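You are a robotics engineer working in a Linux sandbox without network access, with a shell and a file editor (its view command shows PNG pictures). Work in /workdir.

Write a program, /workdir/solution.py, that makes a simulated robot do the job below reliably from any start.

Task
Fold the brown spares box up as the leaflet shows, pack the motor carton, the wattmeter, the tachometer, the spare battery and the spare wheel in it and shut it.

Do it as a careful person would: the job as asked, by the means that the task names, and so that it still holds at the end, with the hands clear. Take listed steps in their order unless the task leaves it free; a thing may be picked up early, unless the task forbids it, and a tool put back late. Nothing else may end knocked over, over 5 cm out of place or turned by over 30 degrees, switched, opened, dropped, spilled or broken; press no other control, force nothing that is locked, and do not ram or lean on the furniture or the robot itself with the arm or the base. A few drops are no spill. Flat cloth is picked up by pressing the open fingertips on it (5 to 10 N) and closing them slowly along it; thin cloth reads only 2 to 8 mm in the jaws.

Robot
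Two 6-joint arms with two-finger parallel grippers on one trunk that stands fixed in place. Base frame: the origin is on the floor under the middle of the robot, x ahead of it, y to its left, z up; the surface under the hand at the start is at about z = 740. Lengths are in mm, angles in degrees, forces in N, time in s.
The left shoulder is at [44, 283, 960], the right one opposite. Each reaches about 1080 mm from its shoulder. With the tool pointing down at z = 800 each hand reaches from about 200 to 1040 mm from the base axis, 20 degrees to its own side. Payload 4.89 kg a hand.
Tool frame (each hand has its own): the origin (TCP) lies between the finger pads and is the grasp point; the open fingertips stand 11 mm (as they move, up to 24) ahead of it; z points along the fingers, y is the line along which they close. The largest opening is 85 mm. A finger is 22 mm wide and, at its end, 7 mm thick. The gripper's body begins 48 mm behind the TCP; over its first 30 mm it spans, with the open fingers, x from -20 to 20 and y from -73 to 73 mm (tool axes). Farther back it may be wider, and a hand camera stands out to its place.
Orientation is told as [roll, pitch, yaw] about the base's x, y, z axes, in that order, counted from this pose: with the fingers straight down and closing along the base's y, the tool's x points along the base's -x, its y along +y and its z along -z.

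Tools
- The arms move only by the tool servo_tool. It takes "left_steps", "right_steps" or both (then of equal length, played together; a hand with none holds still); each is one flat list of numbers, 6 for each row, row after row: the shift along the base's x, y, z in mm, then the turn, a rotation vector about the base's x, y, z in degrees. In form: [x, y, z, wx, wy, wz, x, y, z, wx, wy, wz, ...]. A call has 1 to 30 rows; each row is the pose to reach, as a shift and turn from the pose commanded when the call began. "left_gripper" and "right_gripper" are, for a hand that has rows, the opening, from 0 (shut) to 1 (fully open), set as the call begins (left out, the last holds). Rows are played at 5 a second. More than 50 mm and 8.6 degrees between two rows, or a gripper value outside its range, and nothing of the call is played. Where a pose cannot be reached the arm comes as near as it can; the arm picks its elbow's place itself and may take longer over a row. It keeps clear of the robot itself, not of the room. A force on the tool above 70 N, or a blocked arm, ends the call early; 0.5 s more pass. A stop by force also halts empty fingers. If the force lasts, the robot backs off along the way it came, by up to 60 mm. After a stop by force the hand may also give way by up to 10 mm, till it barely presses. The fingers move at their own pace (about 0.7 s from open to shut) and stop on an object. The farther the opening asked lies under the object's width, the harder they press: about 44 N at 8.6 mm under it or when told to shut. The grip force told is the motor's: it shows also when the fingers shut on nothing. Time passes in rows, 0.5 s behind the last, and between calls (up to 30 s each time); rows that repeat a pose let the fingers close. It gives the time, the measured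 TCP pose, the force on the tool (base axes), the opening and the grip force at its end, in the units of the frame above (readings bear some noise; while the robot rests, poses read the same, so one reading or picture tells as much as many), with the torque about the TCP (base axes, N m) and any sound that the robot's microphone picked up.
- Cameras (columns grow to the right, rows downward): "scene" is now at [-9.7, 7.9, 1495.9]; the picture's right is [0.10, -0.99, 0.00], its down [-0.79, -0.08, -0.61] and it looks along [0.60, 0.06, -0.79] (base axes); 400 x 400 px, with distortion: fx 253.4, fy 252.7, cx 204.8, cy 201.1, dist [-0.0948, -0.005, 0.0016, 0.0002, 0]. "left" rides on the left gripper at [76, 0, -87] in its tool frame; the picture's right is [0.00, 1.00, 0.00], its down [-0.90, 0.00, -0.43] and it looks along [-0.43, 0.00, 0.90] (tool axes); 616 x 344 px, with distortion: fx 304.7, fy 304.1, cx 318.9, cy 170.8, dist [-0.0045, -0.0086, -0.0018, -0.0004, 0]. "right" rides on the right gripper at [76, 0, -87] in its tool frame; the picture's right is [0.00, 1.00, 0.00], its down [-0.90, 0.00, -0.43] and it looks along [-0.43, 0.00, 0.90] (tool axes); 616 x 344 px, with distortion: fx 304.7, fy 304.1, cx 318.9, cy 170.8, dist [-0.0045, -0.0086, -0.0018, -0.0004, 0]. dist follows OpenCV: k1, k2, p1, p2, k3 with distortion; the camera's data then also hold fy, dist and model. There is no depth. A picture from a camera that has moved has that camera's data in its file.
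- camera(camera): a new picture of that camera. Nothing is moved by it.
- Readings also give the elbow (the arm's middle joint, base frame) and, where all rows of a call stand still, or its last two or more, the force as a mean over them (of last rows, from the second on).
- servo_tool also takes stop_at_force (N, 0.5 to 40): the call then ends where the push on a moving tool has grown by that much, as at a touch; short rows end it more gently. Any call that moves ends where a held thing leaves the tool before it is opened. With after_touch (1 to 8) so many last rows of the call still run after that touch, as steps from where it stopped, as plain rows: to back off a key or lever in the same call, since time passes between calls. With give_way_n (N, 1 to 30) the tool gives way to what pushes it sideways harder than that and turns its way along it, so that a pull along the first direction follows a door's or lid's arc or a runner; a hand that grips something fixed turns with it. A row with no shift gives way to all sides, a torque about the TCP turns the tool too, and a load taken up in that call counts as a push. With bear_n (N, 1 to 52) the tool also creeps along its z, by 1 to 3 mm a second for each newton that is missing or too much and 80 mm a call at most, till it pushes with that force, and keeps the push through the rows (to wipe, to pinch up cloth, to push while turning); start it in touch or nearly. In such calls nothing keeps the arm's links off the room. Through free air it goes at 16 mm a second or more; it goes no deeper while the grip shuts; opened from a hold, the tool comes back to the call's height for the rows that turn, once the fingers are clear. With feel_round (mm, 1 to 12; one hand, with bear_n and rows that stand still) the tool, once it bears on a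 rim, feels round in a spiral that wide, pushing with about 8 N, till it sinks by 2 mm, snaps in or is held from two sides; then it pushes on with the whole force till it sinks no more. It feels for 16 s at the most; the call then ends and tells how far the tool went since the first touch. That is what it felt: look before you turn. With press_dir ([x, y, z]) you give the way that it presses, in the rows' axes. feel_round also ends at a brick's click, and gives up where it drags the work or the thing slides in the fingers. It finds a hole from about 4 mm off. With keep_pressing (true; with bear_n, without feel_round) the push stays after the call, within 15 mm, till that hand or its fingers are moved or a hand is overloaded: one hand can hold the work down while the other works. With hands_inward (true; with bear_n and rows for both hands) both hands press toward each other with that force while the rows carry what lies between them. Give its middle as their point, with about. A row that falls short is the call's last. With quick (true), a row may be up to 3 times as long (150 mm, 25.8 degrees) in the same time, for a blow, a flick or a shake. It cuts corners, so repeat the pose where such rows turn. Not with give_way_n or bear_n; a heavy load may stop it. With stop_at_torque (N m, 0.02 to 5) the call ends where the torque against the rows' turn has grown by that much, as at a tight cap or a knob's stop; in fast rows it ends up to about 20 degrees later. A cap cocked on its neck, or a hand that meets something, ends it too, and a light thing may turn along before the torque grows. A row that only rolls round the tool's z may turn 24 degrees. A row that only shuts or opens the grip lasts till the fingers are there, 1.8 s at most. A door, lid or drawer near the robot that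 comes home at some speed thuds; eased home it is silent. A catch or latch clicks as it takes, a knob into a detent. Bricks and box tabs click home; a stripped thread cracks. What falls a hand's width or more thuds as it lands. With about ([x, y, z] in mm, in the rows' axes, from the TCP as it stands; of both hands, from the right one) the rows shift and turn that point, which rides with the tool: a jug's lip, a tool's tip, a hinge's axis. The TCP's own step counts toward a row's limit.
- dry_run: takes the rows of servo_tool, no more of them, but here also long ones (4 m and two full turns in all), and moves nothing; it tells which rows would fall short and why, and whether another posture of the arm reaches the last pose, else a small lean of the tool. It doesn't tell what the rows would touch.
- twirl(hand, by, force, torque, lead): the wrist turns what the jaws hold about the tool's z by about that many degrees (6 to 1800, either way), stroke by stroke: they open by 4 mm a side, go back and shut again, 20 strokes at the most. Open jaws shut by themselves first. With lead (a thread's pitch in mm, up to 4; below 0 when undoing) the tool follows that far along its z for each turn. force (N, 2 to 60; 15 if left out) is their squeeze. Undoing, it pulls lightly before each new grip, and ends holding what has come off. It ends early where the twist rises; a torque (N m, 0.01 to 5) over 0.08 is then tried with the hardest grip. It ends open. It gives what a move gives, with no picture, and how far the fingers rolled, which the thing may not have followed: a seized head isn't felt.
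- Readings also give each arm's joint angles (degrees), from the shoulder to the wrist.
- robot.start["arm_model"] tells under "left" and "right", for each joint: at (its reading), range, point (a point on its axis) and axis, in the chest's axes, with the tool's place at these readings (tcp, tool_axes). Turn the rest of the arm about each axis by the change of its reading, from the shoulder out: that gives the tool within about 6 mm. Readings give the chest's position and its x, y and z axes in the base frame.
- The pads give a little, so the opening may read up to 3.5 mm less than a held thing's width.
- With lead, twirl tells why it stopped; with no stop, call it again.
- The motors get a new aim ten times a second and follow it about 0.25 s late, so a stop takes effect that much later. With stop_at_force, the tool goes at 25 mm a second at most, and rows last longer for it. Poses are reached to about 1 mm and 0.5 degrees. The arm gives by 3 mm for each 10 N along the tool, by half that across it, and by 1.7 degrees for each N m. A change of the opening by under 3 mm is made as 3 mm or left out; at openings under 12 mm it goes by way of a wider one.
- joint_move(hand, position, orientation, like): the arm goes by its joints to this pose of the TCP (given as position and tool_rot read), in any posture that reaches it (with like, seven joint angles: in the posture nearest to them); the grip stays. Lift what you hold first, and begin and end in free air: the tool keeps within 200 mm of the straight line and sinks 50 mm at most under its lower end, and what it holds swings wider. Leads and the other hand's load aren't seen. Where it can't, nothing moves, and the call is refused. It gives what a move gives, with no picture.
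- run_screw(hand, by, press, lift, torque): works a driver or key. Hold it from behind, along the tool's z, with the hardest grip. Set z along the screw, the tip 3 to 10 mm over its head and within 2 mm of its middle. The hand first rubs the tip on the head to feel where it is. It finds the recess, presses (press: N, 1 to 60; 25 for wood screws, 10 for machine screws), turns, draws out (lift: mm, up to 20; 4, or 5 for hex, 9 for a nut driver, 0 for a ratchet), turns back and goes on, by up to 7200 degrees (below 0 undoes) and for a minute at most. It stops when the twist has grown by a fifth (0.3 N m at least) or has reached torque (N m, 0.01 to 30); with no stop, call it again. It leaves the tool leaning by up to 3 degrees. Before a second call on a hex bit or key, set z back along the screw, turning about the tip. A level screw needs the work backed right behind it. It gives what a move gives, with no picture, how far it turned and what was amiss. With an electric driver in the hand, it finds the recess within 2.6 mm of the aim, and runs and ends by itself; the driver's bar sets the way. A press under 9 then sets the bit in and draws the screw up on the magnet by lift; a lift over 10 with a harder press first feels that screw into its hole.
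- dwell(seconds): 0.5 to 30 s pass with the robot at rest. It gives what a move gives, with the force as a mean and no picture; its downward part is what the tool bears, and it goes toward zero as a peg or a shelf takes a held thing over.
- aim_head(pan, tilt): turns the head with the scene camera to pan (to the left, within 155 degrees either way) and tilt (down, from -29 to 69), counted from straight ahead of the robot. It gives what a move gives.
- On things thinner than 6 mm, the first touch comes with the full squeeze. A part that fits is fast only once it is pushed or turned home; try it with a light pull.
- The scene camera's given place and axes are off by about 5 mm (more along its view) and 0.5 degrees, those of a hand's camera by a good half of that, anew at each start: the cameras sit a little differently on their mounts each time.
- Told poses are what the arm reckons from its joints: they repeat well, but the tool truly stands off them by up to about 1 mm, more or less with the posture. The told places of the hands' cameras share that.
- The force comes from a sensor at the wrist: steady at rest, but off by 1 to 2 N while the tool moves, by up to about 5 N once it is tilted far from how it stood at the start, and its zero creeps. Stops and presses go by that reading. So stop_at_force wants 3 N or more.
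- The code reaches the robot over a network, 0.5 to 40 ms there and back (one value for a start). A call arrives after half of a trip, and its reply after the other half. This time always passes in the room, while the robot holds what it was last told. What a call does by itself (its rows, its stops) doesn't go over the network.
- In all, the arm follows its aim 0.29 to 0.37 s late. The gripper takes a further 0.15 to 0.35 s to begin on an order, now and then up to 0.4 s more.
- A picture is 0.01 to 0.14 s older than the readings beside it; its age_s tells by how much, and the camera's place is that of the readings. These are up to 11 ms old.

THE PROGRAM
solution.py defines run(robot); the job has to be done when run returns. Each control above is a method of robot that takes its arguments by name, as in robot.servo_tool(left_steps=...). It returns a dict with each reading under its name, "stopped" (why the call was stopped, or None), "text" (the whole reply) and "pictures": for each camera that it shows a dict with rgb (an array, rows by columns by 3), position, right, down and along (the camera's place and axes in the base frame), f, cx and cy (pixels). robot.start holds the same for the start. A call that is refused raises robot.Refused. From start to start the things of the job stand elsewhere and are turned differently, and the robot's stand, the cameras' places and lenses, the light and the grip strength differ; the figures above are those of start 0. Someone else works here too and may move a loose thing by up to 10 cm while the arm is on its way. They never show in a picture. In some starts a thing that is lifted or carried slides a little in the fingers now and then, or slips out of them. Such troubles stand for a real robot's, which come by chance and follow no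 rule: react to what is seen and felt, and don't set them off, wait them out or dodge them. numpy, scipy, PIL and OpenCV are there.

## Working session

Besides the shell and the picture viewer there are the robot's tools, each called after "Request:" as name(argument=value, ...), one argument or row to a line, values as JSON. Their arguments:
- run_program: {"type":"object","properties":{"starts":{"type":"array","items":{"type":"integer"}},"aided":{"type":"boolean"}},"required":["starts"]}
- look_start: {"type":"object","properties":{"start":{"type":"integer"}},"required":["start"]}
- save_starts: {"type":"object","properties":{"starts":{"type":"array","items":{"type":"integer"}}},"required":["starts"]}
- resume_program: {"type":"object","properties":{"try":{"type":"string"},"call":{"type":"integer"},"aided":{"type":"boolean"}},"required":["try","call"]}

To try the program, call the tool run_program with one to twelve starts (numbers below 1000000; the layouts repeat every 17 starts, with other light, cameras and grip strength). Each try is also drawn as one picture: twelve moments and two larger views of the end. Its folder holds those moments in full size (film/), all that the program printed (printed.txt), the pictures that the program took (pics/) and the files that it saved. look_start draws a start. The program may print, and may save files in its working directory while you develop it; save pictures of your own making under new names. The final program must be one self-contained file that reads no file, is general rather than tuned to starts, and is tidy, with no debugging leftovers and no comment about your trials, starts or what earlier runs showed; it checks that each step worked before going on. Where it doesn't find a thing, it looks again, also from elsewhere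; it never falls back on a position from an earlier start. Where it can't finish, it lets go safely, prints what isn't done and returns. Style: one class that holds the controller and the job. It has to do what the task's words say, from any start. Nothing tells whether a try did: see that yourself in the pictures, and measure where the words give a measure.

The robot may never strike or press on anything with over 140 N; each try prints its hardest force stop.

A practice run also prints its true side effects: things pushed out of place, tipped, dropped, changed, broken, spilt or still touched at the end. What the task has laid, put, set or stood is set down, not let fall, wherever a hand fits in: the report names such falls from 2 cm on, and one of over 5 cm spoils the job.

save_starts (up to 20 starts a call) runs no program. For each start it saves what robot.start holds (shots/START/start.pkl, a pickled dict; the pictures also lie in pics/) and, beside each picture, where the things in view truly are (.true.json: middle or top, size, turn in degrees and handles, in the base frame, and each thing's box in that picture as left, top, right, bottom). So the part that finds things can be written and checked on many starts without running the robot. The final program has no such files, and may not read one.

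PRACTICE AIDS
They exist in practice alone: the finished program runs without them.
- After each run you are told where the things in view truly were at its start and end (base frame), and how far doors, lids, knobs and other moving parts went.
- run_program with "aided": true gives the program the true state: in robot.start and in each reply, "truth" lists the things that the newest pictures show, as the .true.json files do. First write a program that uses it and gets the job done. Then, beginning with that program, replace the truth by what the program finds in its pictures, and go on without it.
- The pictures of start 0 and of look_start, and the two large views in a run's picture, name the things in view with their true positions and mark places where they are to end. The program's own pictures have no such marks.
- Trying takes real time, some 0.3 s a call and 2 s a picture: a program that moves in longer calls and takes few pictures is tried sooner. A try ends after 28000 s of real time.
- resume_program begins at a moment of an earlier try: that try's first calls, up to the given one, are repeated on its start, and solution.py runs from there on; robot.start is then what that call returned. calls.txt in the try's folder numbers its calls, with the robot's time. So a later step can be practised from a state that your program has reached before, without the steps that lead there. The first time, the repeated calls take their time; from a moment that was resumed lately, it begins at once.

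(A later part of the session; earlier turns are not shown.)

View /workdir/pics/m.png

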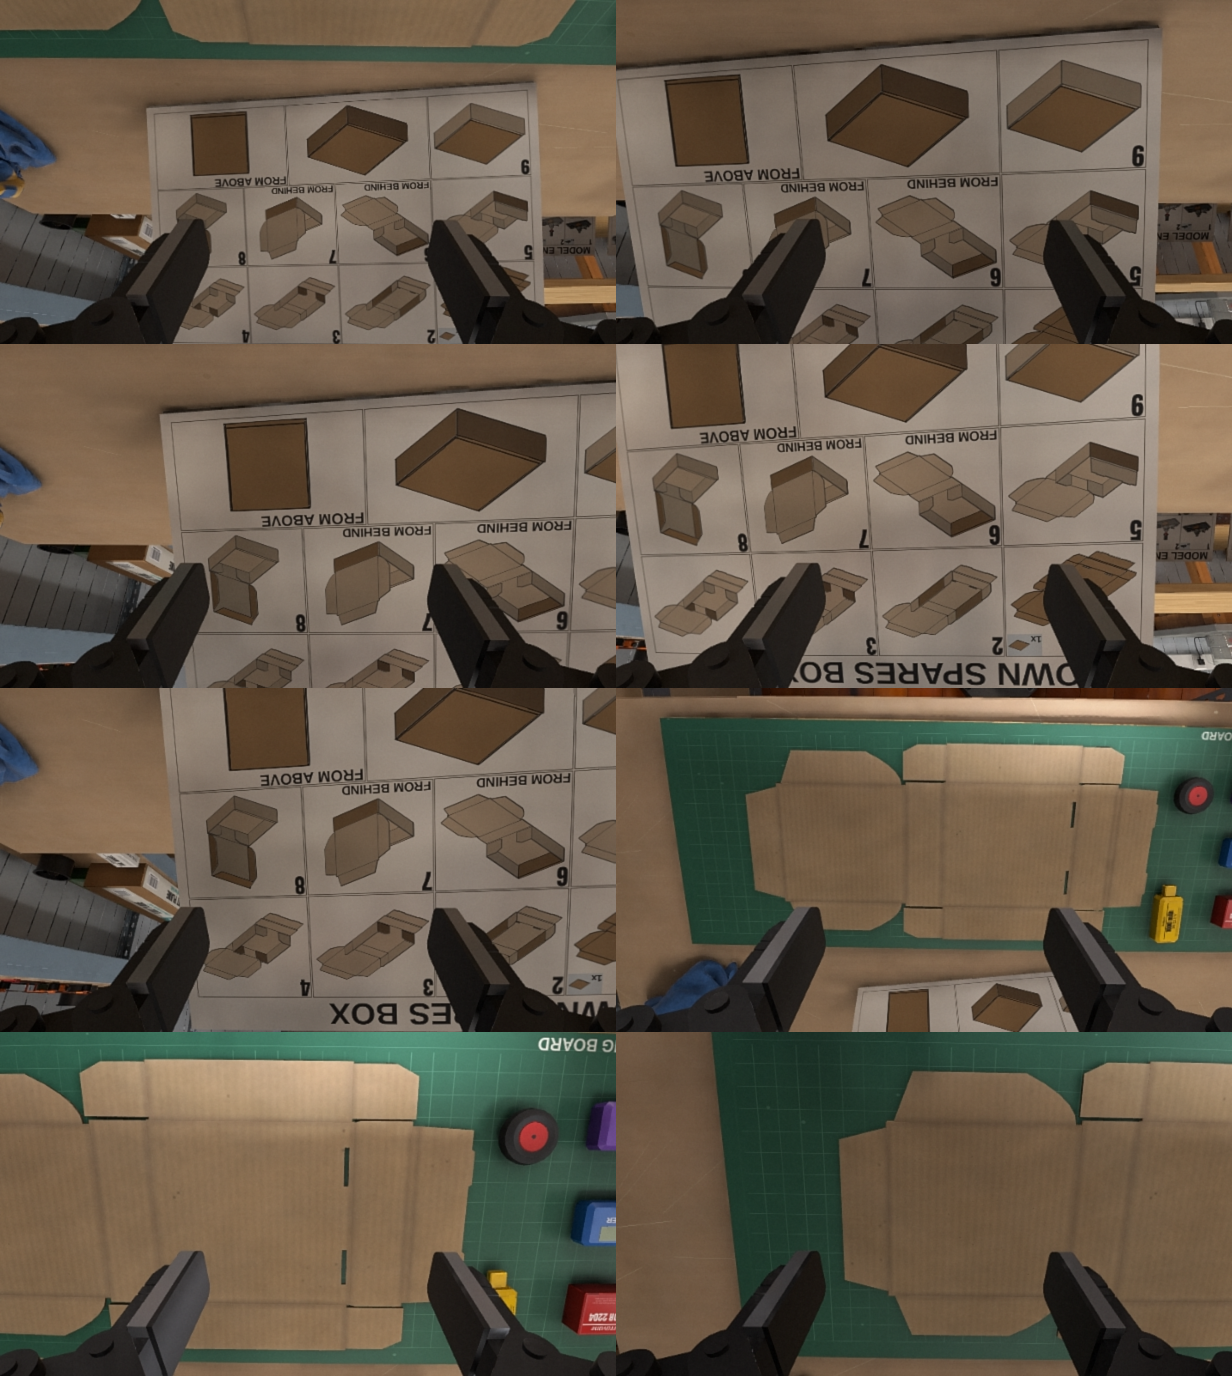

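View /workdir/runs/003_start1/film.png

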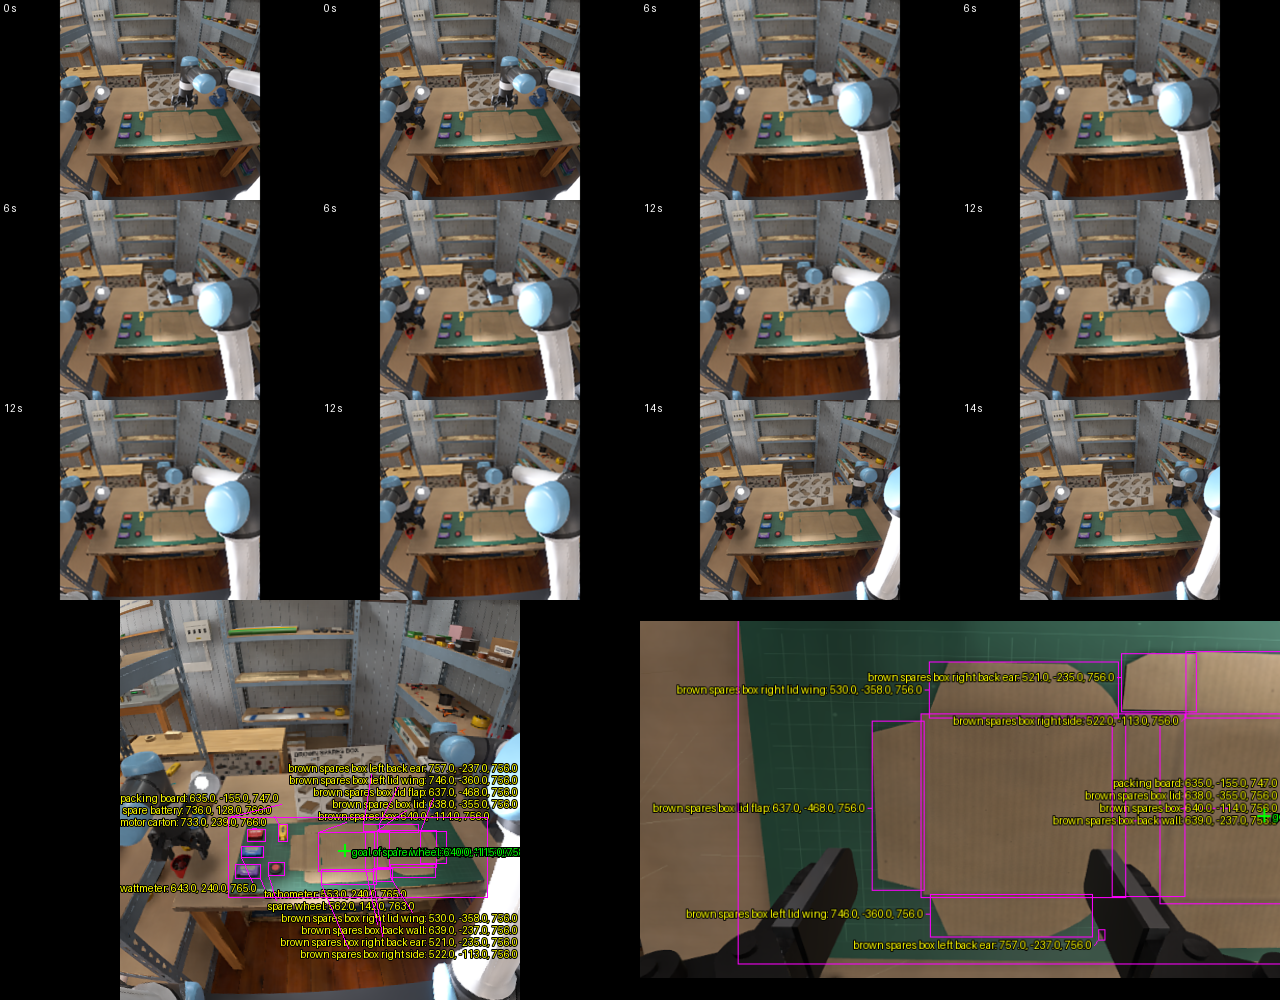

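```bash
cd /workdir; mkdir -p dev; cat > dev/util.py <<'EOF'
import cv2, json, numpy as np
def loadpic(path):
    d=json.load(open(path.replace('.png','.json')))
    d={k:(np.array(v,float) if isinstance(v,list) else v) for k,v in d.items()}
    d['rgb']=cv2.imread(path)[:,:,::-1].copy()
    return d
def project(pic,P):
    P=np.asarray(P,float)-pic['position']
    z=P@pic['along']; x=P@pic['right']/z; y=P@pic['down']/z
    k1,k2,p1,p2,k3=pic['dist']; r2=x*x+y*y
    s=1+k1*r2+k2*r2**2+k3*r2**3
    xd=x*s+2*p1*x*y+p2*(r2+2*x*x); yd=y*s+p1*(r2+2*y*y)+2*p2*x*y
    return np.stack([pic['cx']+pic['f']*xd,pic['cy']+pic['fy']*yd],-1)
def ortho(pic,origin,eu,ev,urange,vrange,res):
    u=np.arange(urange[0],urange[1],res); v=np.arange(vrange[0],vrange[1],res)
    U,V=np.meshgrid(u,v)
    P=np.array(origin)+U[...,None]*np.array(eu)+V[...,None]*np.array(ev)
    q=project(pic,P).astype(np.float32)
    return cv2.remap(pic['rgb'],q[...,0],q[...,1],cv2.INTER_CUBIC)
EOF
python3 -c "
import sys; sys.path.insert(0,'dev')
from util import *
a=cv2.imread('runs/003_start1/pics/009_right.png')[::-1,::-1]
b=cv2.imread('runs/003_start1/pics/011_right.png')[::-1,::-1]
f=lambda a: cv2.convertScaleAbs(cv2.resize(a,None,fx=2.6,fy=2.6,interpolation=cv2.INTER_CUBIC),alpha=1.7)
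cv2.imwrite('pics/l1.png',np.vstack([f(a[:270,60:]),f(b[:270,:556])]))
p=loadpic('runs/003_start1/pics/013_right.png')
th=np.radians(-0.6); ex=np.array([np.cos(th),np.sin(th),0]); ey=np.array([-np.sin(th),np.cos(th),0])
o=ortho(p,[640,-114,758],-ey,-ex,(-240,400),(-170,170),0.4)[:,:,::-1].copy()
for u in range(-240,400,20):
    cv2.line(o,(int((u+240)/0.4),0),(int((u+240)/0.4),8),(255,255,255)); cv2.putText(o,str(-u),(int((u+240)/0.4)-12,20),0,0.35,(255,255,255))
for u in range(-160,170,20):
    cv2.line(o,(0,int((u+170)/0.4)),(8,int((u+170)/0.4)),(255,255,255)); cv2.putText(o,str(-u),(10,int((u+170)/0.4)+4),0,0.35,(255,255,255))
cv2.imwrite('pics/o.png',o)
"
```

```text
(no output)
```

View /workdir/pics/l1.png

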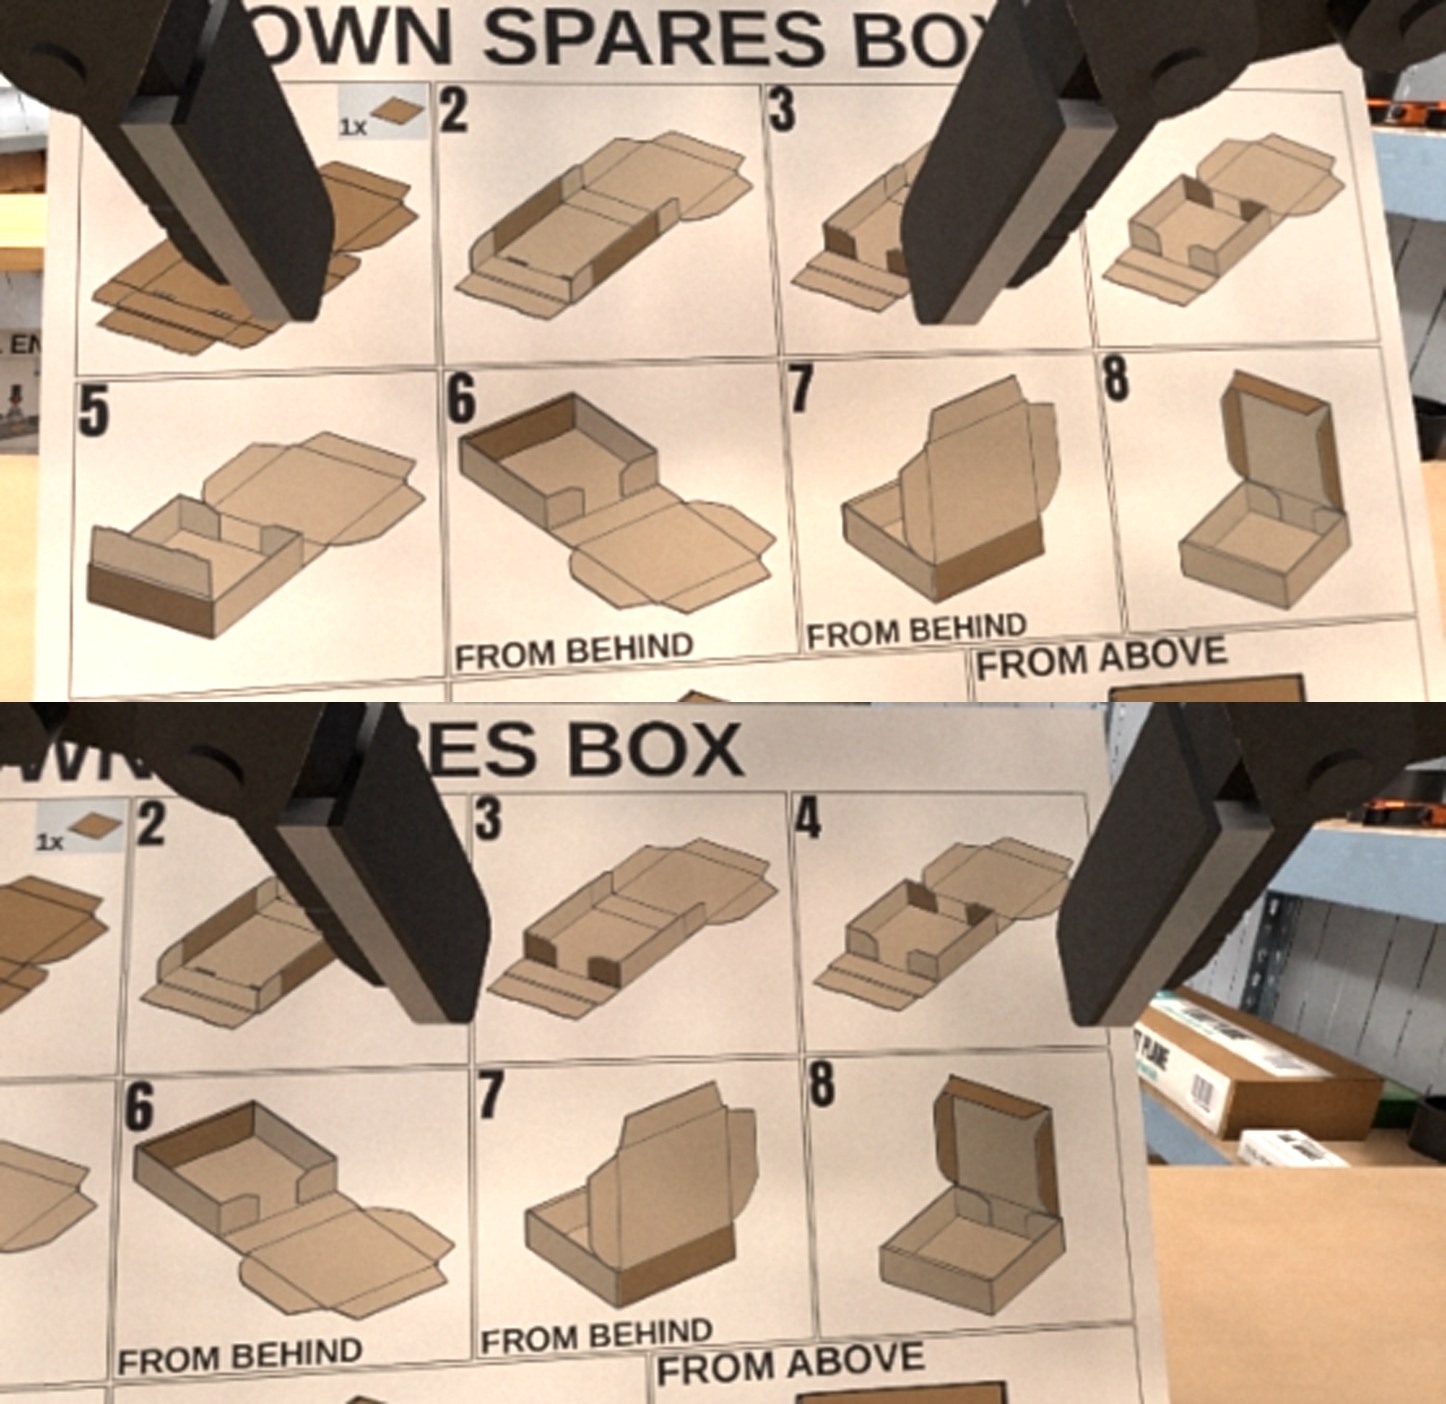

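View /workdir/pics/o.png

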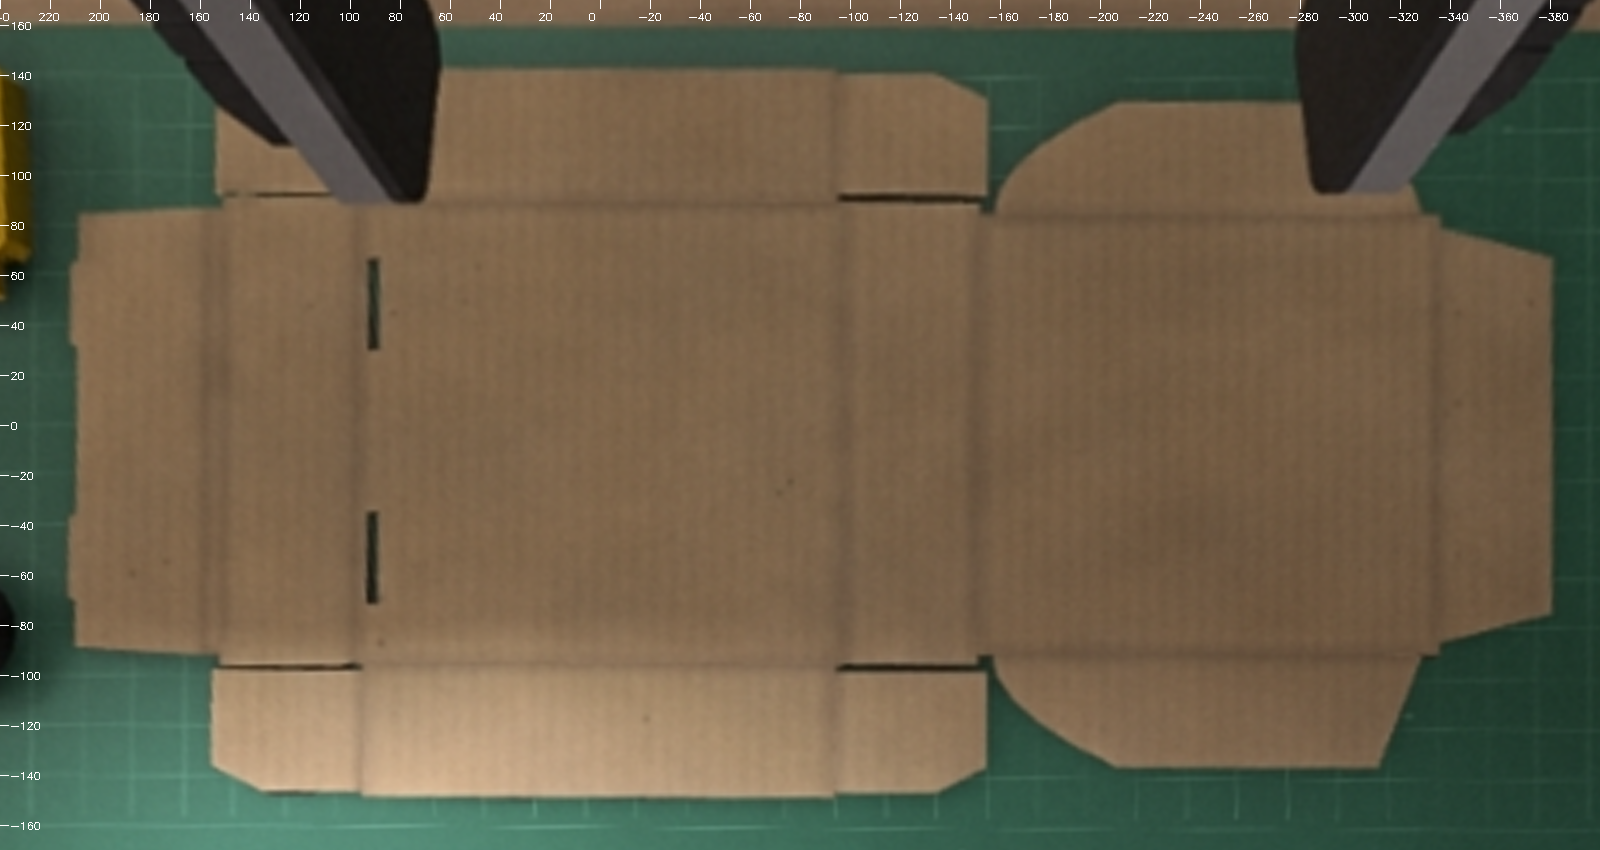

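```bash
cd /workdir; pip list 2>/dev/null | head -30; which gcc g++ cc
cat > dev/base.py <<'EOF'
import time
import numpy as np
import cv2
from scipy.spatial.transform import Rotation as Rot

DOWN = np.diag([-1.0, 1.0, -1.0])
HANDS = ("left", "right")

def rot(axis, deg):
    a = np.asarray(axis, float)
    return Rot.from_rotvec(a / np.linalg.norm(a) * deg, degrees=True).as_matrix()
def rx(d): return rot([1,0,0], d)
def ry(d): return rot([0,1,0], d)
def rz(d): return rot([0,0,1], d)
def rotvec(R): return Rot.from_matrix(R).as_rotvec(degrees=True)
def V(*a): return np.array(a, float)

class Dev:
    """poses are (tip point, R) in the box frame; tip = TCP + 24 along z"""
    def __init__(s, robot):
        s.robot = robot; s.r = robot.start; s.t0=time.time()
        s.cmd = {h: s.meas_w(h) for h in HANDS}
        s.O = V(0,0,0); s.B = np.eye(3); s.T = {}
        s.note(robot.start)
    def note(s, r):
        for t in r.get('truth', []) or []:
            s.T[t['name'].replace('brown spares box ', '').replace('brown spares box','box')] = t
    def setframe(s, x, y, yaw):
        s.O = V(x, y, 755); s.B = rz(yaw)
    def frame_truth(s):
        b = s.T['box']; s.setframe(b['centre'][0], b['centre'][1], b['yaw'] + 180)
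    def meas_w(s, h):
        return (np.array(s.r[h + '_position'], float), Rot.from_euler('xyz', s.r[h + '_tool_rot'], degrees=True).as_matrix() @ DOWN)
    def tobox(s, pose):
        p, R = pose; return (s.B.T @ (p + 24 * R[:, 2] - s.O), s.B.T @ R)
    def toworld(s, pose):
        p, R = pose; R = s.B @ R; return (s.O + s.B @ np.asarray(p, float) - 24 * R[:, 2], R)
    def tip(s, h): return s.tobox(s.meas_w(h))[0]
    def aim(s, h): return s.tobox(s.cmd[h])
    def force(s, h): return s.B.T @ np.array(s.r[h + '_contact_force'])
    def sync(s, h): s.cmd[h] = s.meas_w(h)
    def move(s, left=None, right=None, step=40, turn=7, lg=None, rg=None, hold=0, **kw):
        paths = {h: [s.aim(h)] + [(np.asarray(p, float), R) for p, R in w] for h, w in (('left', left), ('right', right)) if w is not None}
        n = max(len(w) for w in paths.values())
        for w in paths.values(): w += [w[-1]] * (n - len(w))
        out = {h: [] for h in paths}
        for i in range(1, n):
            k = 1
            for w in paths.values():
                a, b = w[i - 1], w[i]
                k = max(k, np.linalg.norm(b[0] - a[0]) / step, np.linalg.norm(rotvec(b[1] @ a[1].T)) / turn)
            k = int(np.ceil(k - 1e-6))
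            for h, w in paths.items():
                a, b = w[i - 1], w[i]; rv = rotvec(b[1] @ a[1].T)
                for j in range(1, k + 1):
                    out[h].append(s.toworld((a[0] + (b[0] - a[0]) * j / k, Rot.from_rotvec(rv * j / k, degrees=True).as_matrix() @ a[1])))
        for h in out: out[h] += [out[h][-1]] * hold
        n = len(next(iter(out.values())))
        if 'press_dir' in kw: kw['press_dir'] = [float(x) for x in s.B @ np.array(kw['press_dir'], float)]
        for i in range(0, n, 30):
            args = dict(kw)
            for h in out:
                p0, R0 = s.cmd[h]
                args[h + '_steps'] = [round(float(x), 3) for p, R in out[h][i:i + 30] for x in (*(p - p0), *rotvec(R @ R0.T))]
                g = lg if h == 'left' else rg
                if g is not None: args[h + '_gripper'] = float(g)
            s.r = s.robot.servo_tool(**args); s.note(s.r)
            for h in out: s.cmd[h] = out[h][i:i + 30][-1]
            if s.r['stopped'] or 'bear_n' in kw:
                for h in out: s.cmd[h] = (s.meas_w(h)[0], s.cmd[h][1])
            extra = [l for l in s.r['text'].split('\n') if not any(l.startswith(x) for x in ('time_s', 'left_', 'right_', 'chest', 'head', 'left joints', 'right joints','truth'))]
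            if extra or s.r['stopped']: print('   #', s.r['stopped'], extra)
            if s.r['stopped']: break
        return s.r['stopped']
    def show(s, tag=''):
        f = lambda a: '[' + ' '.join('%.1f' % x for x in a) + ']'
        print('%s n=%s t=%.1f' % (tag, s.robot._n, s.r['time_s']), *['%s tip%s F%s o%.0f' % (h[0].upper(), f(s.tip(h)), f(s.force(h)), s.r[h + '_opening']) for h in HANDS])
    def look(s, *cams, tag=''):
        s.T = {}
        for c in cams or ('scene',):
            r = s.robot.camera(camera=c); s.note(r)
        short = lambda n: ''.join(w[0] for w in n.split()).upper()
        b = s.T.get('box')
        print('  look', tag, 'n=%s' % s.robot._n, (b['centre'], b['yaw'], b['tilt']) if b else None, ' '.join('%s=%.0f' % (short(n), t['now']) for n, t in sorted(s.T.items()) if 'now' in t))
        return r
    def press(s, h, n=15):
        s.move(**{h: [s.aim(h)]}, hold=4, bear_n=n, keep_pressing=True, press_dir=[0, 0, -1])
EOF
cat > dev/e1.py <<'EOF'
def run(robot):
    s = Dev(robot); s.setframe(640,-114,-0.6)
    # gripper portraits
    s.move(left=[([0,170,250], rz(-90)@ry(-65)@DOWN)], right=[([0,-30,230], DOWN)])
    s.show(); s.look('left')
    s.move(right=[s.aim('right')], rg=0, hold=4); s.show(); s.look('left')
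    s.move(right=[([0,-30,230], rz(90)@DOWN)]); s.look('left')
    s.move(right=[s.aim('right')], rg=1, hold=4); s.look('left')
    RL = rx(-25)@DOWN
    s.move(left=[([0,60,100], RL),([0,60,15], RL)], right=[([-160,-30,100], DOWN),([-158,-30,12], DOWN)], lg=0, rg=0); s.show('above')
    s.move(left=[([0,60,-5], RL)], stop_at_force=5, step=2); s.show('touch L')
    s.press('left', 20); s.show('press')
    s.move(right=[([-158,-30,-5], DOWN)], stop_at_force=4, step=2); s.show('touch R')
    print(s.r['text'])
    p = s.tip('right'); 
    s.move(right=[(p+V(0,0,1.5), DOWN)], hold=2); s.show('up')
    p = s.aim('right')[0]
    s.move(right=[(p+V(20,0,0), DOWN)], stop_at_force=4, step=1); s.show('edge')
    s.look('right','scene')
    for i in range(8):
        p = s.aim('right')[0]
        s.move(right=[(p+V(0,0,4), DOWN)], step=2, bear_n=5, press_dir=[1,0,0]); s.show('lift')
        s.look('right')
    print(time.time()-s.t0)
EOF
cat dev/base.py dev/e1.py > solution.py
```

```text
which: no gcc in (/usr/local/sbin:/usr/local/bin:/usr/sbin:/usr/bin:/sbin:/bin)
which: no g++ in (/usr/local/sbin:/usr/local/bin:/usr/sbin:/usr/bin:/sbin:/bin)
which: no cc in (/usr/local/sbin:/usr/local/bin:/usr/sbin:/usr/bin:/sbin:/bin)
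```

Request:
run_program(
  starts=[1],
  aided=true,
)

```text
start 1: the program ran to its end; ended at 35 s after 32 calls; force stops 0; side effects: order box is still touched; picture: runs/004_start1/film.png
truly, at the start (base frame, mm): brown spares box middle [640.0, -114.0, 756.0], turned 179.0 degrees; motor carton middle [733.0, 239.0, 766.0], turned -91.0 degrees; brown spares box inside top [640.0, -115.0, 758.0], turned 179.0 degrees; wattmeter middle [643.0, 240.0, 765.0], turned -91.0 degrees; tachometer middle [553.0, 240.0, 765.0], turned -91.0 degrees; spare battery middle [736.0, 128.0, 766.0], turned -178.0 degrees; spare wheel middle [562.0, 142.0, 763.0], turned -91.0 degrees; brown spares box right side middle [522.0, -113.0, 756.0], turned to 0.0 degrees (shut 90.0, open 0.0); brown spares box right back ear middle [521.0, -235.0, 756.0], turned to 0.0 degrees (shut 90.0, open 0.0); packing board middle [635.0, -155.0, 747.0], turned -91.0 degrees; brown spares box back wall middle [639.0, -237.0, 756.0], turned to -0.0 degrees (shut 90.0, open 0.0); brown spares box right front ear middle [523.0, 10.0, 756.0], turned to -0.0 degrees (shut 90.0, open 0.0); brown spares box front wall middle [641.0, 10.0, 756.0], turned to -0.0 degrees (shut 90.0, open 0.0); brown spares box right lid wing middle [530.0, -358.0, 756.0], turned to 0.0 degrees (shut 90.0, open 0.0); brown spares box wall top middle [641.0, 39.0, 756.0], turned to -0.0 degrees (shut 90.0, open 0.0); brown spares box left side middle [758.0, -115.0, 756.0], turned to 0.0 degrees (shut 90.0, open 0.0)
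truly, at the end (base frame, mm): brown spares box middle [640.0, -114.0, 756.0], turned 179.0 degrees; motor carton middle [733.0, 239.0, 766.0], turned -91.0 degrees; brown spares box inside top [640.0, -116.0, 758.0], turned 179.0 degrees; wattmeter middle [643.0, 239.0, 765.0], turned -91.0 degrees; tachometer middle [553.0, 240.0, 765.0], turned -91.0 degrees; spare wheel middle [562.0, 142.0, 763.0], turned -91.0 degrees; brown spares box front wall middle [641.0, 9.0, 756.0], turned to 0.0 degrees (shut 90.0, open 0.0); brown spares box right side middle [522.0, -113.0, 757.0], turned to 0.1 degrees (shut 90.0, open 0.0); brown spares box wall top middle [642.0, 39.0, 756.0], turned to -0.0 degrees (shut 90.0, open 0.0); brown spares box right back ear middle [521.0, -235.0, 757.0], turned to 0.0 degrees (shut 90.0, open 0.0); brown spares box inner wall middle [642.0, 69.0, 757.0], turned to -0.0 degrees (shut 90.0, open 0.0); packing board middle [635.0, -155.0, 747.0], turned -91.0 degrees; brown spares box right front ear middle [523.0, 10.0, 757.0], turned to 0.0 degrees (shut 90.0, open 0.0); brown spares box left side middle [758.0, -115.0, 756.0], turned to 0.0 degrees (shut 90.0, open 0.0); brown spares box back wall middle [639.0, -237.0, 756.0], turned to 0.0 degrees (shut 90.0, open 0.0); brown spares box right lid wing middle [530.0, -358.0, 756.0], turned to 0.0 degrees (shut 90.0, open 0.0)
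truly, parts that move: brown spares box right side turns from 90 (shut) to 0 (open) degrees: 0 at the start, 0 to 0.1 on the way, 0.1 at the end; brown spares box right back ear turns from 90 (shut) to 0 (open) degrees: 0 at the start, 0 to 0 on the way, 0 at the end; brown spares box back wall turns from 90 (shut) to 0 (open) degrees: -0 at the start, -0 to -0 on the way, 0 at the end; brown spares box right front ear turns from 90 (shut) to 0 (open) degrees: -0 at the start, -0 to -0 on the way, 0 at the end; brown spares box front wall turns from 90 (shut) to 0 (open) degrees: -0 at the start, -0 to -0 on the way, 0 at the end; brown spares box right lid wing turns from 90 (shut) to 0 (open) degrees: 0 at the start, 0 to 0 on the way, 0 at the end; brown spares box wall top turns from 90 (shut) to 0 (open) degrees: -0 at the start, -0 to -0 on the way, -0 at the end; brown spares box left side turns from 90 (shut) to 0 (open) degrees: 0 at the start, 0 to 0 on the way, 0 at the end
0005], [0.0, 1.0, -0.0001], [-0.0005, 0.0001, 1.0]]
head pan, tilt: [-3.1, 38.6]
stopped in row 9 (right hand): the force on the tool changed by as much as was asked; the commanded pose now lies on the row's line, as far along as the tool got
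up n=14 t=24.1 L tip[-0.1 59.7 4.2] F[-5.0 0.8 19.4] o0 R tip[-157.9 -28.9 1.1] F[-0.1 -0.3 -0.5] o0
   # stopped in row 6 (right hand): the force on the tool changed by as much as was asked; the commanded pose now lies on the row's line, as far along as the tool got ["stopped in row 6 (right hand): the force on the tool changed by as much as was asked; the commanded pose now lies on the row's line, as far along as the tool got"]
edge n=15 t=25.8 L tip[-0.1 59.7 4.2] F[-5.0 1.0 19.5] o0 R tip[-155.8 -28.6 0.8] F[-0.4 0.7 -0.2] o0
  look  n=17 ([640.0, -114.0, 756.0], 179.0, 0) BW=0 FW=0 IW=-0 LFE=0 LS=0 RBE=0 RFE=0 RLW=0 RS=0 WT=-0
lift n=18 t=26.9 L tip[0.0 59.7 4.2] F[-4.7 0.8 19.5] o0 R tip[-153.1 -28.8 4.9] F[-0.7 0.1 0.2] o0
  look  n=19 ([640.0, -114.0, 756.0], 179.0, 0) BW=0 FW=0 IW=-0 LS=0 RBE=0 RFE=0 RLW=0 RS=0 WT=-0
lift n=20 t=28.0 L tip[0.0 59.6 4.2] F[-4.7 0.9 19.6] o0 R tip[-150.2 -28.8 9.0] F[-0.6 0.1 -1.0] o0
  look  n=21 ([640.0, -114.0, 756.0], 179.0, 0) BW=0 FW=0 IW=-0 LS=0 RBE=0 RFE=0 RLW=0 RS=0 WT=-0
lift n=22 t=29.1 L tip[0.0 59.6 4.2] F[-4.5 0.8 19.3] o0 R tip[-147.8 -28.9 12.9] F[-0.2 -0.3 -0.4] o0
  look  n=23 ([640.0, -114.0, 756.0], 179.0, 0) BW=0 FW=0 IW=-0 LS=0 RBE=0 RFE=0 RLW=0 RS=0 WT=-0
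lift n=24 t=30.2 L tip[0.1 59.6 4.2] F[-4.6 0.9 19.4] o0 R tip[-144.6 -28.7 17.5] F[-0.3 0.3 -0.7] o0
  look  n=25 ([640.0, -114.0, 756.0], 179.0, 0) BW=0 FW=0 IW=-0 LS=0 RBE=0 RFE=0 RLW=0 RS=0 WT=-0
lift n=26 t=31.3 L tip[0.1 59.6 4.2] F[-4.3 0.6 19.5] o0 R tip[-141.9 -29.0 21.1] F[-0.4 0.5 -0.3] o0
  look  n=27 ([640.0, -114.0, 756.0], 179.0, 0) BW=0 FW=0 IW=-0 LS=0 RBE=0 RFE=0 RLW=0 RS=0 WT=-0
lift n=28 t=32.4 L tip[0.1 59.6 4.2] F[-4.5 0.6 19.2] o0 R tip[-139.1 -29.0 24.6] F[-0.9 0.1 -0.9] o0
  look  n=29 ([640.0, -114.0, 756.0], 179.0, 0) BW=0 FW=0 IW=-0 LS=0 RBE=0 RFE=0 RLW=0 RS=0 WT=-0
lift n=30 t=33.4 L tip[0.2 59.6 4.2] F[-4.5 0.7 19.3] o0 R tip[-138.1 -28.9 29.0] F[-0.3 0.3 -1.1] o0
  look  n=31 ([640.0, -114.0, 756.0], 179.0, 0) BW=0 FW=0 IW=-0 LS=0 RBE=0 RFE=0 RLW=0 RS=0 WT=-0
lift n=32 t=34.5 L tip[0.2 59.6 4.2] F[-4.2 0.5 19.3] o0 R tip[-135.1 -28.9 32.8] F[-0.4 -0.0 -0.8] o0
  look  n=33 ([640.0, -114.0, 756.0], 179.0, 0) BW=0 FW=0 IW=-0 LS=0 RBE=0 RFE=0 RLW=0 RS=0 WT=-0
85.80925750732422
```

```bash
cd /workdir; head -c 3500 runs/004_start1/printed.txt; cat > dev/mont.py <<'EOF'
import sys,glob,cv2,numpy as np,os
# usage: mont.py run_dir cols scale item...   item: substring/glob of pic names, or index range a:b over all pics
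d=sys.argv[1]; 
if not os.path.isdir(d): d=sorted(glob.glob(f'/workdir/runs/{int(d):03d}_*'))[0]
cols=int(sys.argv[2]); sc=float(sys.argv[3])
allf=sorted(f for f in glob.glob(d+'/pics/*.png') if not os.path.basename(f).startswith('000'))
fs=[]
for a in sys.argv[4:] or [':']:
    if ':' in a:
        i,j=a.split(':'); fs+=allf[int(i) if i else None:int(j) if j else None]
    else: fs+=[f for f in allf if a in os.path.basename(f)]
ims=[]
for f in fs:
    im=cv2.imread(f)
    if im.shape[0]==400: im=cv2.resize(im[90:313],(616,344),interpolation=cv2.INTER_CUBIC)
    im=cv2.convertScaleAbs(im,alpha=1.3)
    im=cv2.resize(im,None,fx=sc,fy=sc,interpolation=cv2.INTER_CUBIC if sc>1 else cv2.INTER_AREA)
    cv2.putText(im,os.path.basename(f)[:-4],(4,14),0,0.5,(0,255,255),1); ims.append(im)
while len(ims)%cols: ims.append(np.zeros_like(ims[0]))
cv2.imwrite('/workdir/pics/m.png',np.vstack([np.hstack(ims[i:i+cols]) for i in range(0,len(ims),cols)]))
print([os.path.basename(f)[:-4] for f in allf])
EOF
python3 dev/mont.py 4 2 1 0:6
```

```text
 n=2 t=3.9 L tip[-0.0 170.1 250.2] F[-1.6 -1.1 -0.1] o85 R tip[-0.2 -29.5 230.1] F[0.1 1.0 -0.7] o85
  look  n=3 ([640.0, -114.0, 756.0], 179.0, 0) BW=-0 FW=-0 IW=0 LFE=-0 LS=0 RFE=-0 RS=0 WT=-0
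 n=4 t=6.6 L tip[0.2 170.1 250.1] F[-1.7 -1.2 0.1] o85 R tip[-0.2 -29.5 230.0] F[-0.2 0.9 -0.6] o0
  look  n=5 ([640.0, -114.0, 756.0], 179.0, 0) BW=-0 FW=-0 IW=0 LFE=-0 LS=0 RFE=-0 RS=0 WT=-0
  look  n=7 ([640.0, -114.0, 756.0], 179.0, 0) BW=-0 FW=-0 IW=0 LFE=-0 LS=0 RFE=-0 RS=0 WT=-0
  look  n=9 ([640.0, -114.0, 756.0], 179.0, 0) BW=-0 FW=-0 IW=0 LFE=-0 LS=0 RFE=-0 RS=0 WT=-0
above n=10 t=16.6 L tip[-0.2 60.0 15.2] F[-0.4 -0.9 -0.7] o0 R tip[-157.7 -28.8 12.5] F[0.1 0.5 -0.2] o0
   # stopped in row 8 (left hand): the force on the tool changed by as much as was asked; the commanded pose now lies on the row's line, as far along as the tool got ["stopped in row 8 (left hand): the force on the tool changed by as much as was asked; the commanded pose now lies on the row's line, as far along as the tool got"]
touch L n=11 t=18.8 L tip[-0.3 59.9 5.1] F[0.5 -1.4 0.3] o0 R tip[-158.0 -29.0 12.5] F[0.1 0.5 0.1] o0
press n=12 t=20.4 L tip[-0.2 59.7 4.2] F[-5.3 1.3 19.5] o0 R tip[-158.5 -29.1 12.7] F[0.1 0.4 -0.2] o0
   # stopped in row 9 (right hand): the force on the tool changed by as much as was asked; the commanded pose now lies on the row's line, as far along as the tool got ["stopped in row 9 (right hand): the force on the tool changed by as much as was asked; the commanded pose now lies on the row's line, as far along as the tool got"]
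touch R n=13 t=22.8 L tip[-0.2 59.7 4.2] F[-5.2 1.1 19.5] o0 R tip[-158.6 -28.7 -0.5] F[-0.5 0.6 -0.5] o0
time_s: 22.8
left_position: [640.5, -44.0, 780.9]
left_tool_rot: [-25.5, -0.2, -0.8]
left_contact_force: [-5.2, 1.2, 19.5]
left_still pressing with: 20
left_torque: [-0.07, 0.08, 0.02]
left_opening: 0.0
left_grasp_force: 14.4
left_joint angles: [20.4, 44.5, 0.0, 91.1, 144.9, 66.1, 21.6]
left_elbow: [337.0, 309.0, 1263.0]
right_position: [481.1, -141.1, 778.5]
right_tool_rot: [0.2, -0.1, -0.5]
right_contact_force: [-0.5, 0.6, -0.5]
right_torque: [-0.07, -0.08, 0.0]
right_opening: 0.0
right_grasp_force: 19.5
right_joint angles: [18.0, 23.9, 0.0, 123.0, 147.1, 89.8, 18.6]
right_elbow: [221.9, -360.1, 1349.0]
right joints allow a turn about the tool's z of: [150.0, -190.0]
chest position: [-0.5, 0.2, 959.8]
chest axes: [[1.0, 0.0, 0.0005], [0.0, 1.0, -0.0001], [-0.0005, 0.0001, 1.0]]
head pan, tilt: [-3.1, 38.6]
stopped in row 9 (right hand): the force on the tool changed by as much as was asked; the commanded pose now lies on the row's line, as far along as the tool got
up n=14 t=24.1 L tip[-0.1 59.7 4.2] F[-5.0 0.8 19.4] o0 R tip[-157.9 -28.9 1.1] F[-0.1 -0.3 -0.5] o0
   # stopped in row 6 (right hand): the force on the tool changed by as much as was asked; the commanded pose now lies on the row's line, as far along as the tool got ["stopped in row 6 (right hand): the force on the tool changed by as much as was asked; the commanded pose now lies on the row's line, as far along as the tool got"]
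edge n=15 t=25.8 L tip[-0.1 59.7 4.2] F[-5.0 1.0 19.5] o0 R tip[-155.8 -28.6 0.8] F[-0.4 0.7 -0.2] o0
  look  n=17 ([640.0, -114.0, 756.0], 179.0, 0) BW=0 FW=0 IW=-0 LFE=0 LS=0 RBE=0 RFE=0 RLW=0 RS=0 WT=-0
lift n=18 t=26.9 L tip[0.0 59.7 4.2] F[-4.7 0.8 19.5] o0 R tip[-153.1 -28.8 4.9] F[-0.7 0.1 0.2] o0
  look  n=19 ([640.0, -114.0, 756.0], 179.0, 0) BW=0 FW=0 IW=-0 LS=0 RBE=0 RFE=0 RLW=0 RS=0 WT=-0
lift n=20 t=28.0 L tip[['002_left', '005_left', '007_left', '010_left', '019_right', '020_scene', '022_right', '024_right', '026_right', '028_right', '031_right', '033_right', '035_right', '037_right']
```

View /workdir/pics/m.png

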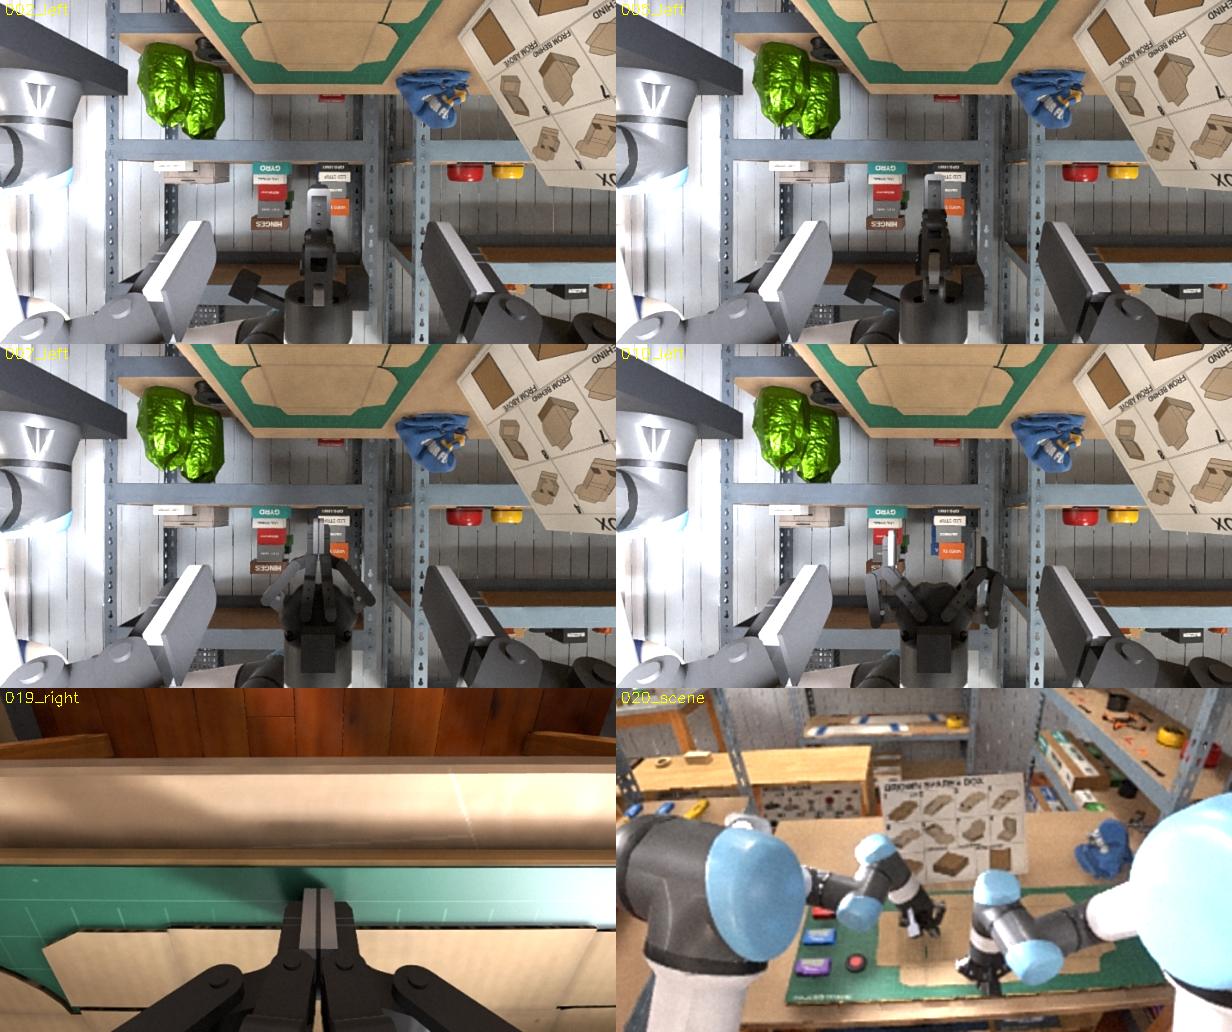

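```bash
cd /workdir; python3 -c "
import sys; sys.path.insert(0,'dev')
from util import *
outs=[]
for n in ['005','007','010']:
    p=loadpic(f'runs/004_start1/pics/{n}_left.png')
    o=ortho(p,[639.5,-143.5,985],[1,0,0],[0,0,-1],(-110,110),(-170,15),0.42)[:,:,::-1].copy()
    o=(255*(o/255.)**0.5).astype(np.uint8)
    for u in range(-100,110,20):
        x=int((u+110)/0.42); cv2.line(o,(x,0),(x,440),(0,255,255),1) if u%40==0 else 0; cv2.putText(o,str(u),(x-10,435),0,0.35,(0,0,255))
    for v in range(0,170,20):
        y=int((170-v)/0.42); cv2.line(o,(0,y),(524,y),(0,255,255),1); cv2.putText(o,str(v),(2,y-2),0,0.35,(0,0,255))
    outs.append(o)
cv2.imwrite('pics/o.png',np.hstack(outs))
"
sed -i "s/if extra or s.r\['stopped'\]: print('   #', s.r\['stopped'\], extra)/extra = [l[:60] if l.startswith('stopped') else l for l in extra]\n            if extra: print('   #', extra)/" dev/base.py
cat > dev/e2.py <<'EOF'
def run(robot):
    s = Dev(robot); s.setframe(640,-114,-0.6)
    s.cmd['right']=(s.cmd['right'][0], s.B@DOWN)
    p = s.aim('right')[0]
    s.move(right=[(p+V(2,0,0), DOWN)], hold=2); s.show('push')
    print(s.r['left_torque'], s.r['right_torque'])
    p = s.aim('right')[0]; L=54.0; u0=p[0]+L
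    def arc(a): return V(u0-L*np.cos(np.radians(a)), p[1], p[2]+L*np.sin(np.radians(a)))
    a0=0
    for a in [5,10,20,30,45,60]:
        s.move(right=[(arc(x), DOWN) for x in np.linspace(a0,a,4)[1:]], hold=3); s.show('lift %d'%a); a0=a
        s.look('right')
EOF
cat dev/base.py dev/e2.py > solution.py
```

```text
(no output)
```

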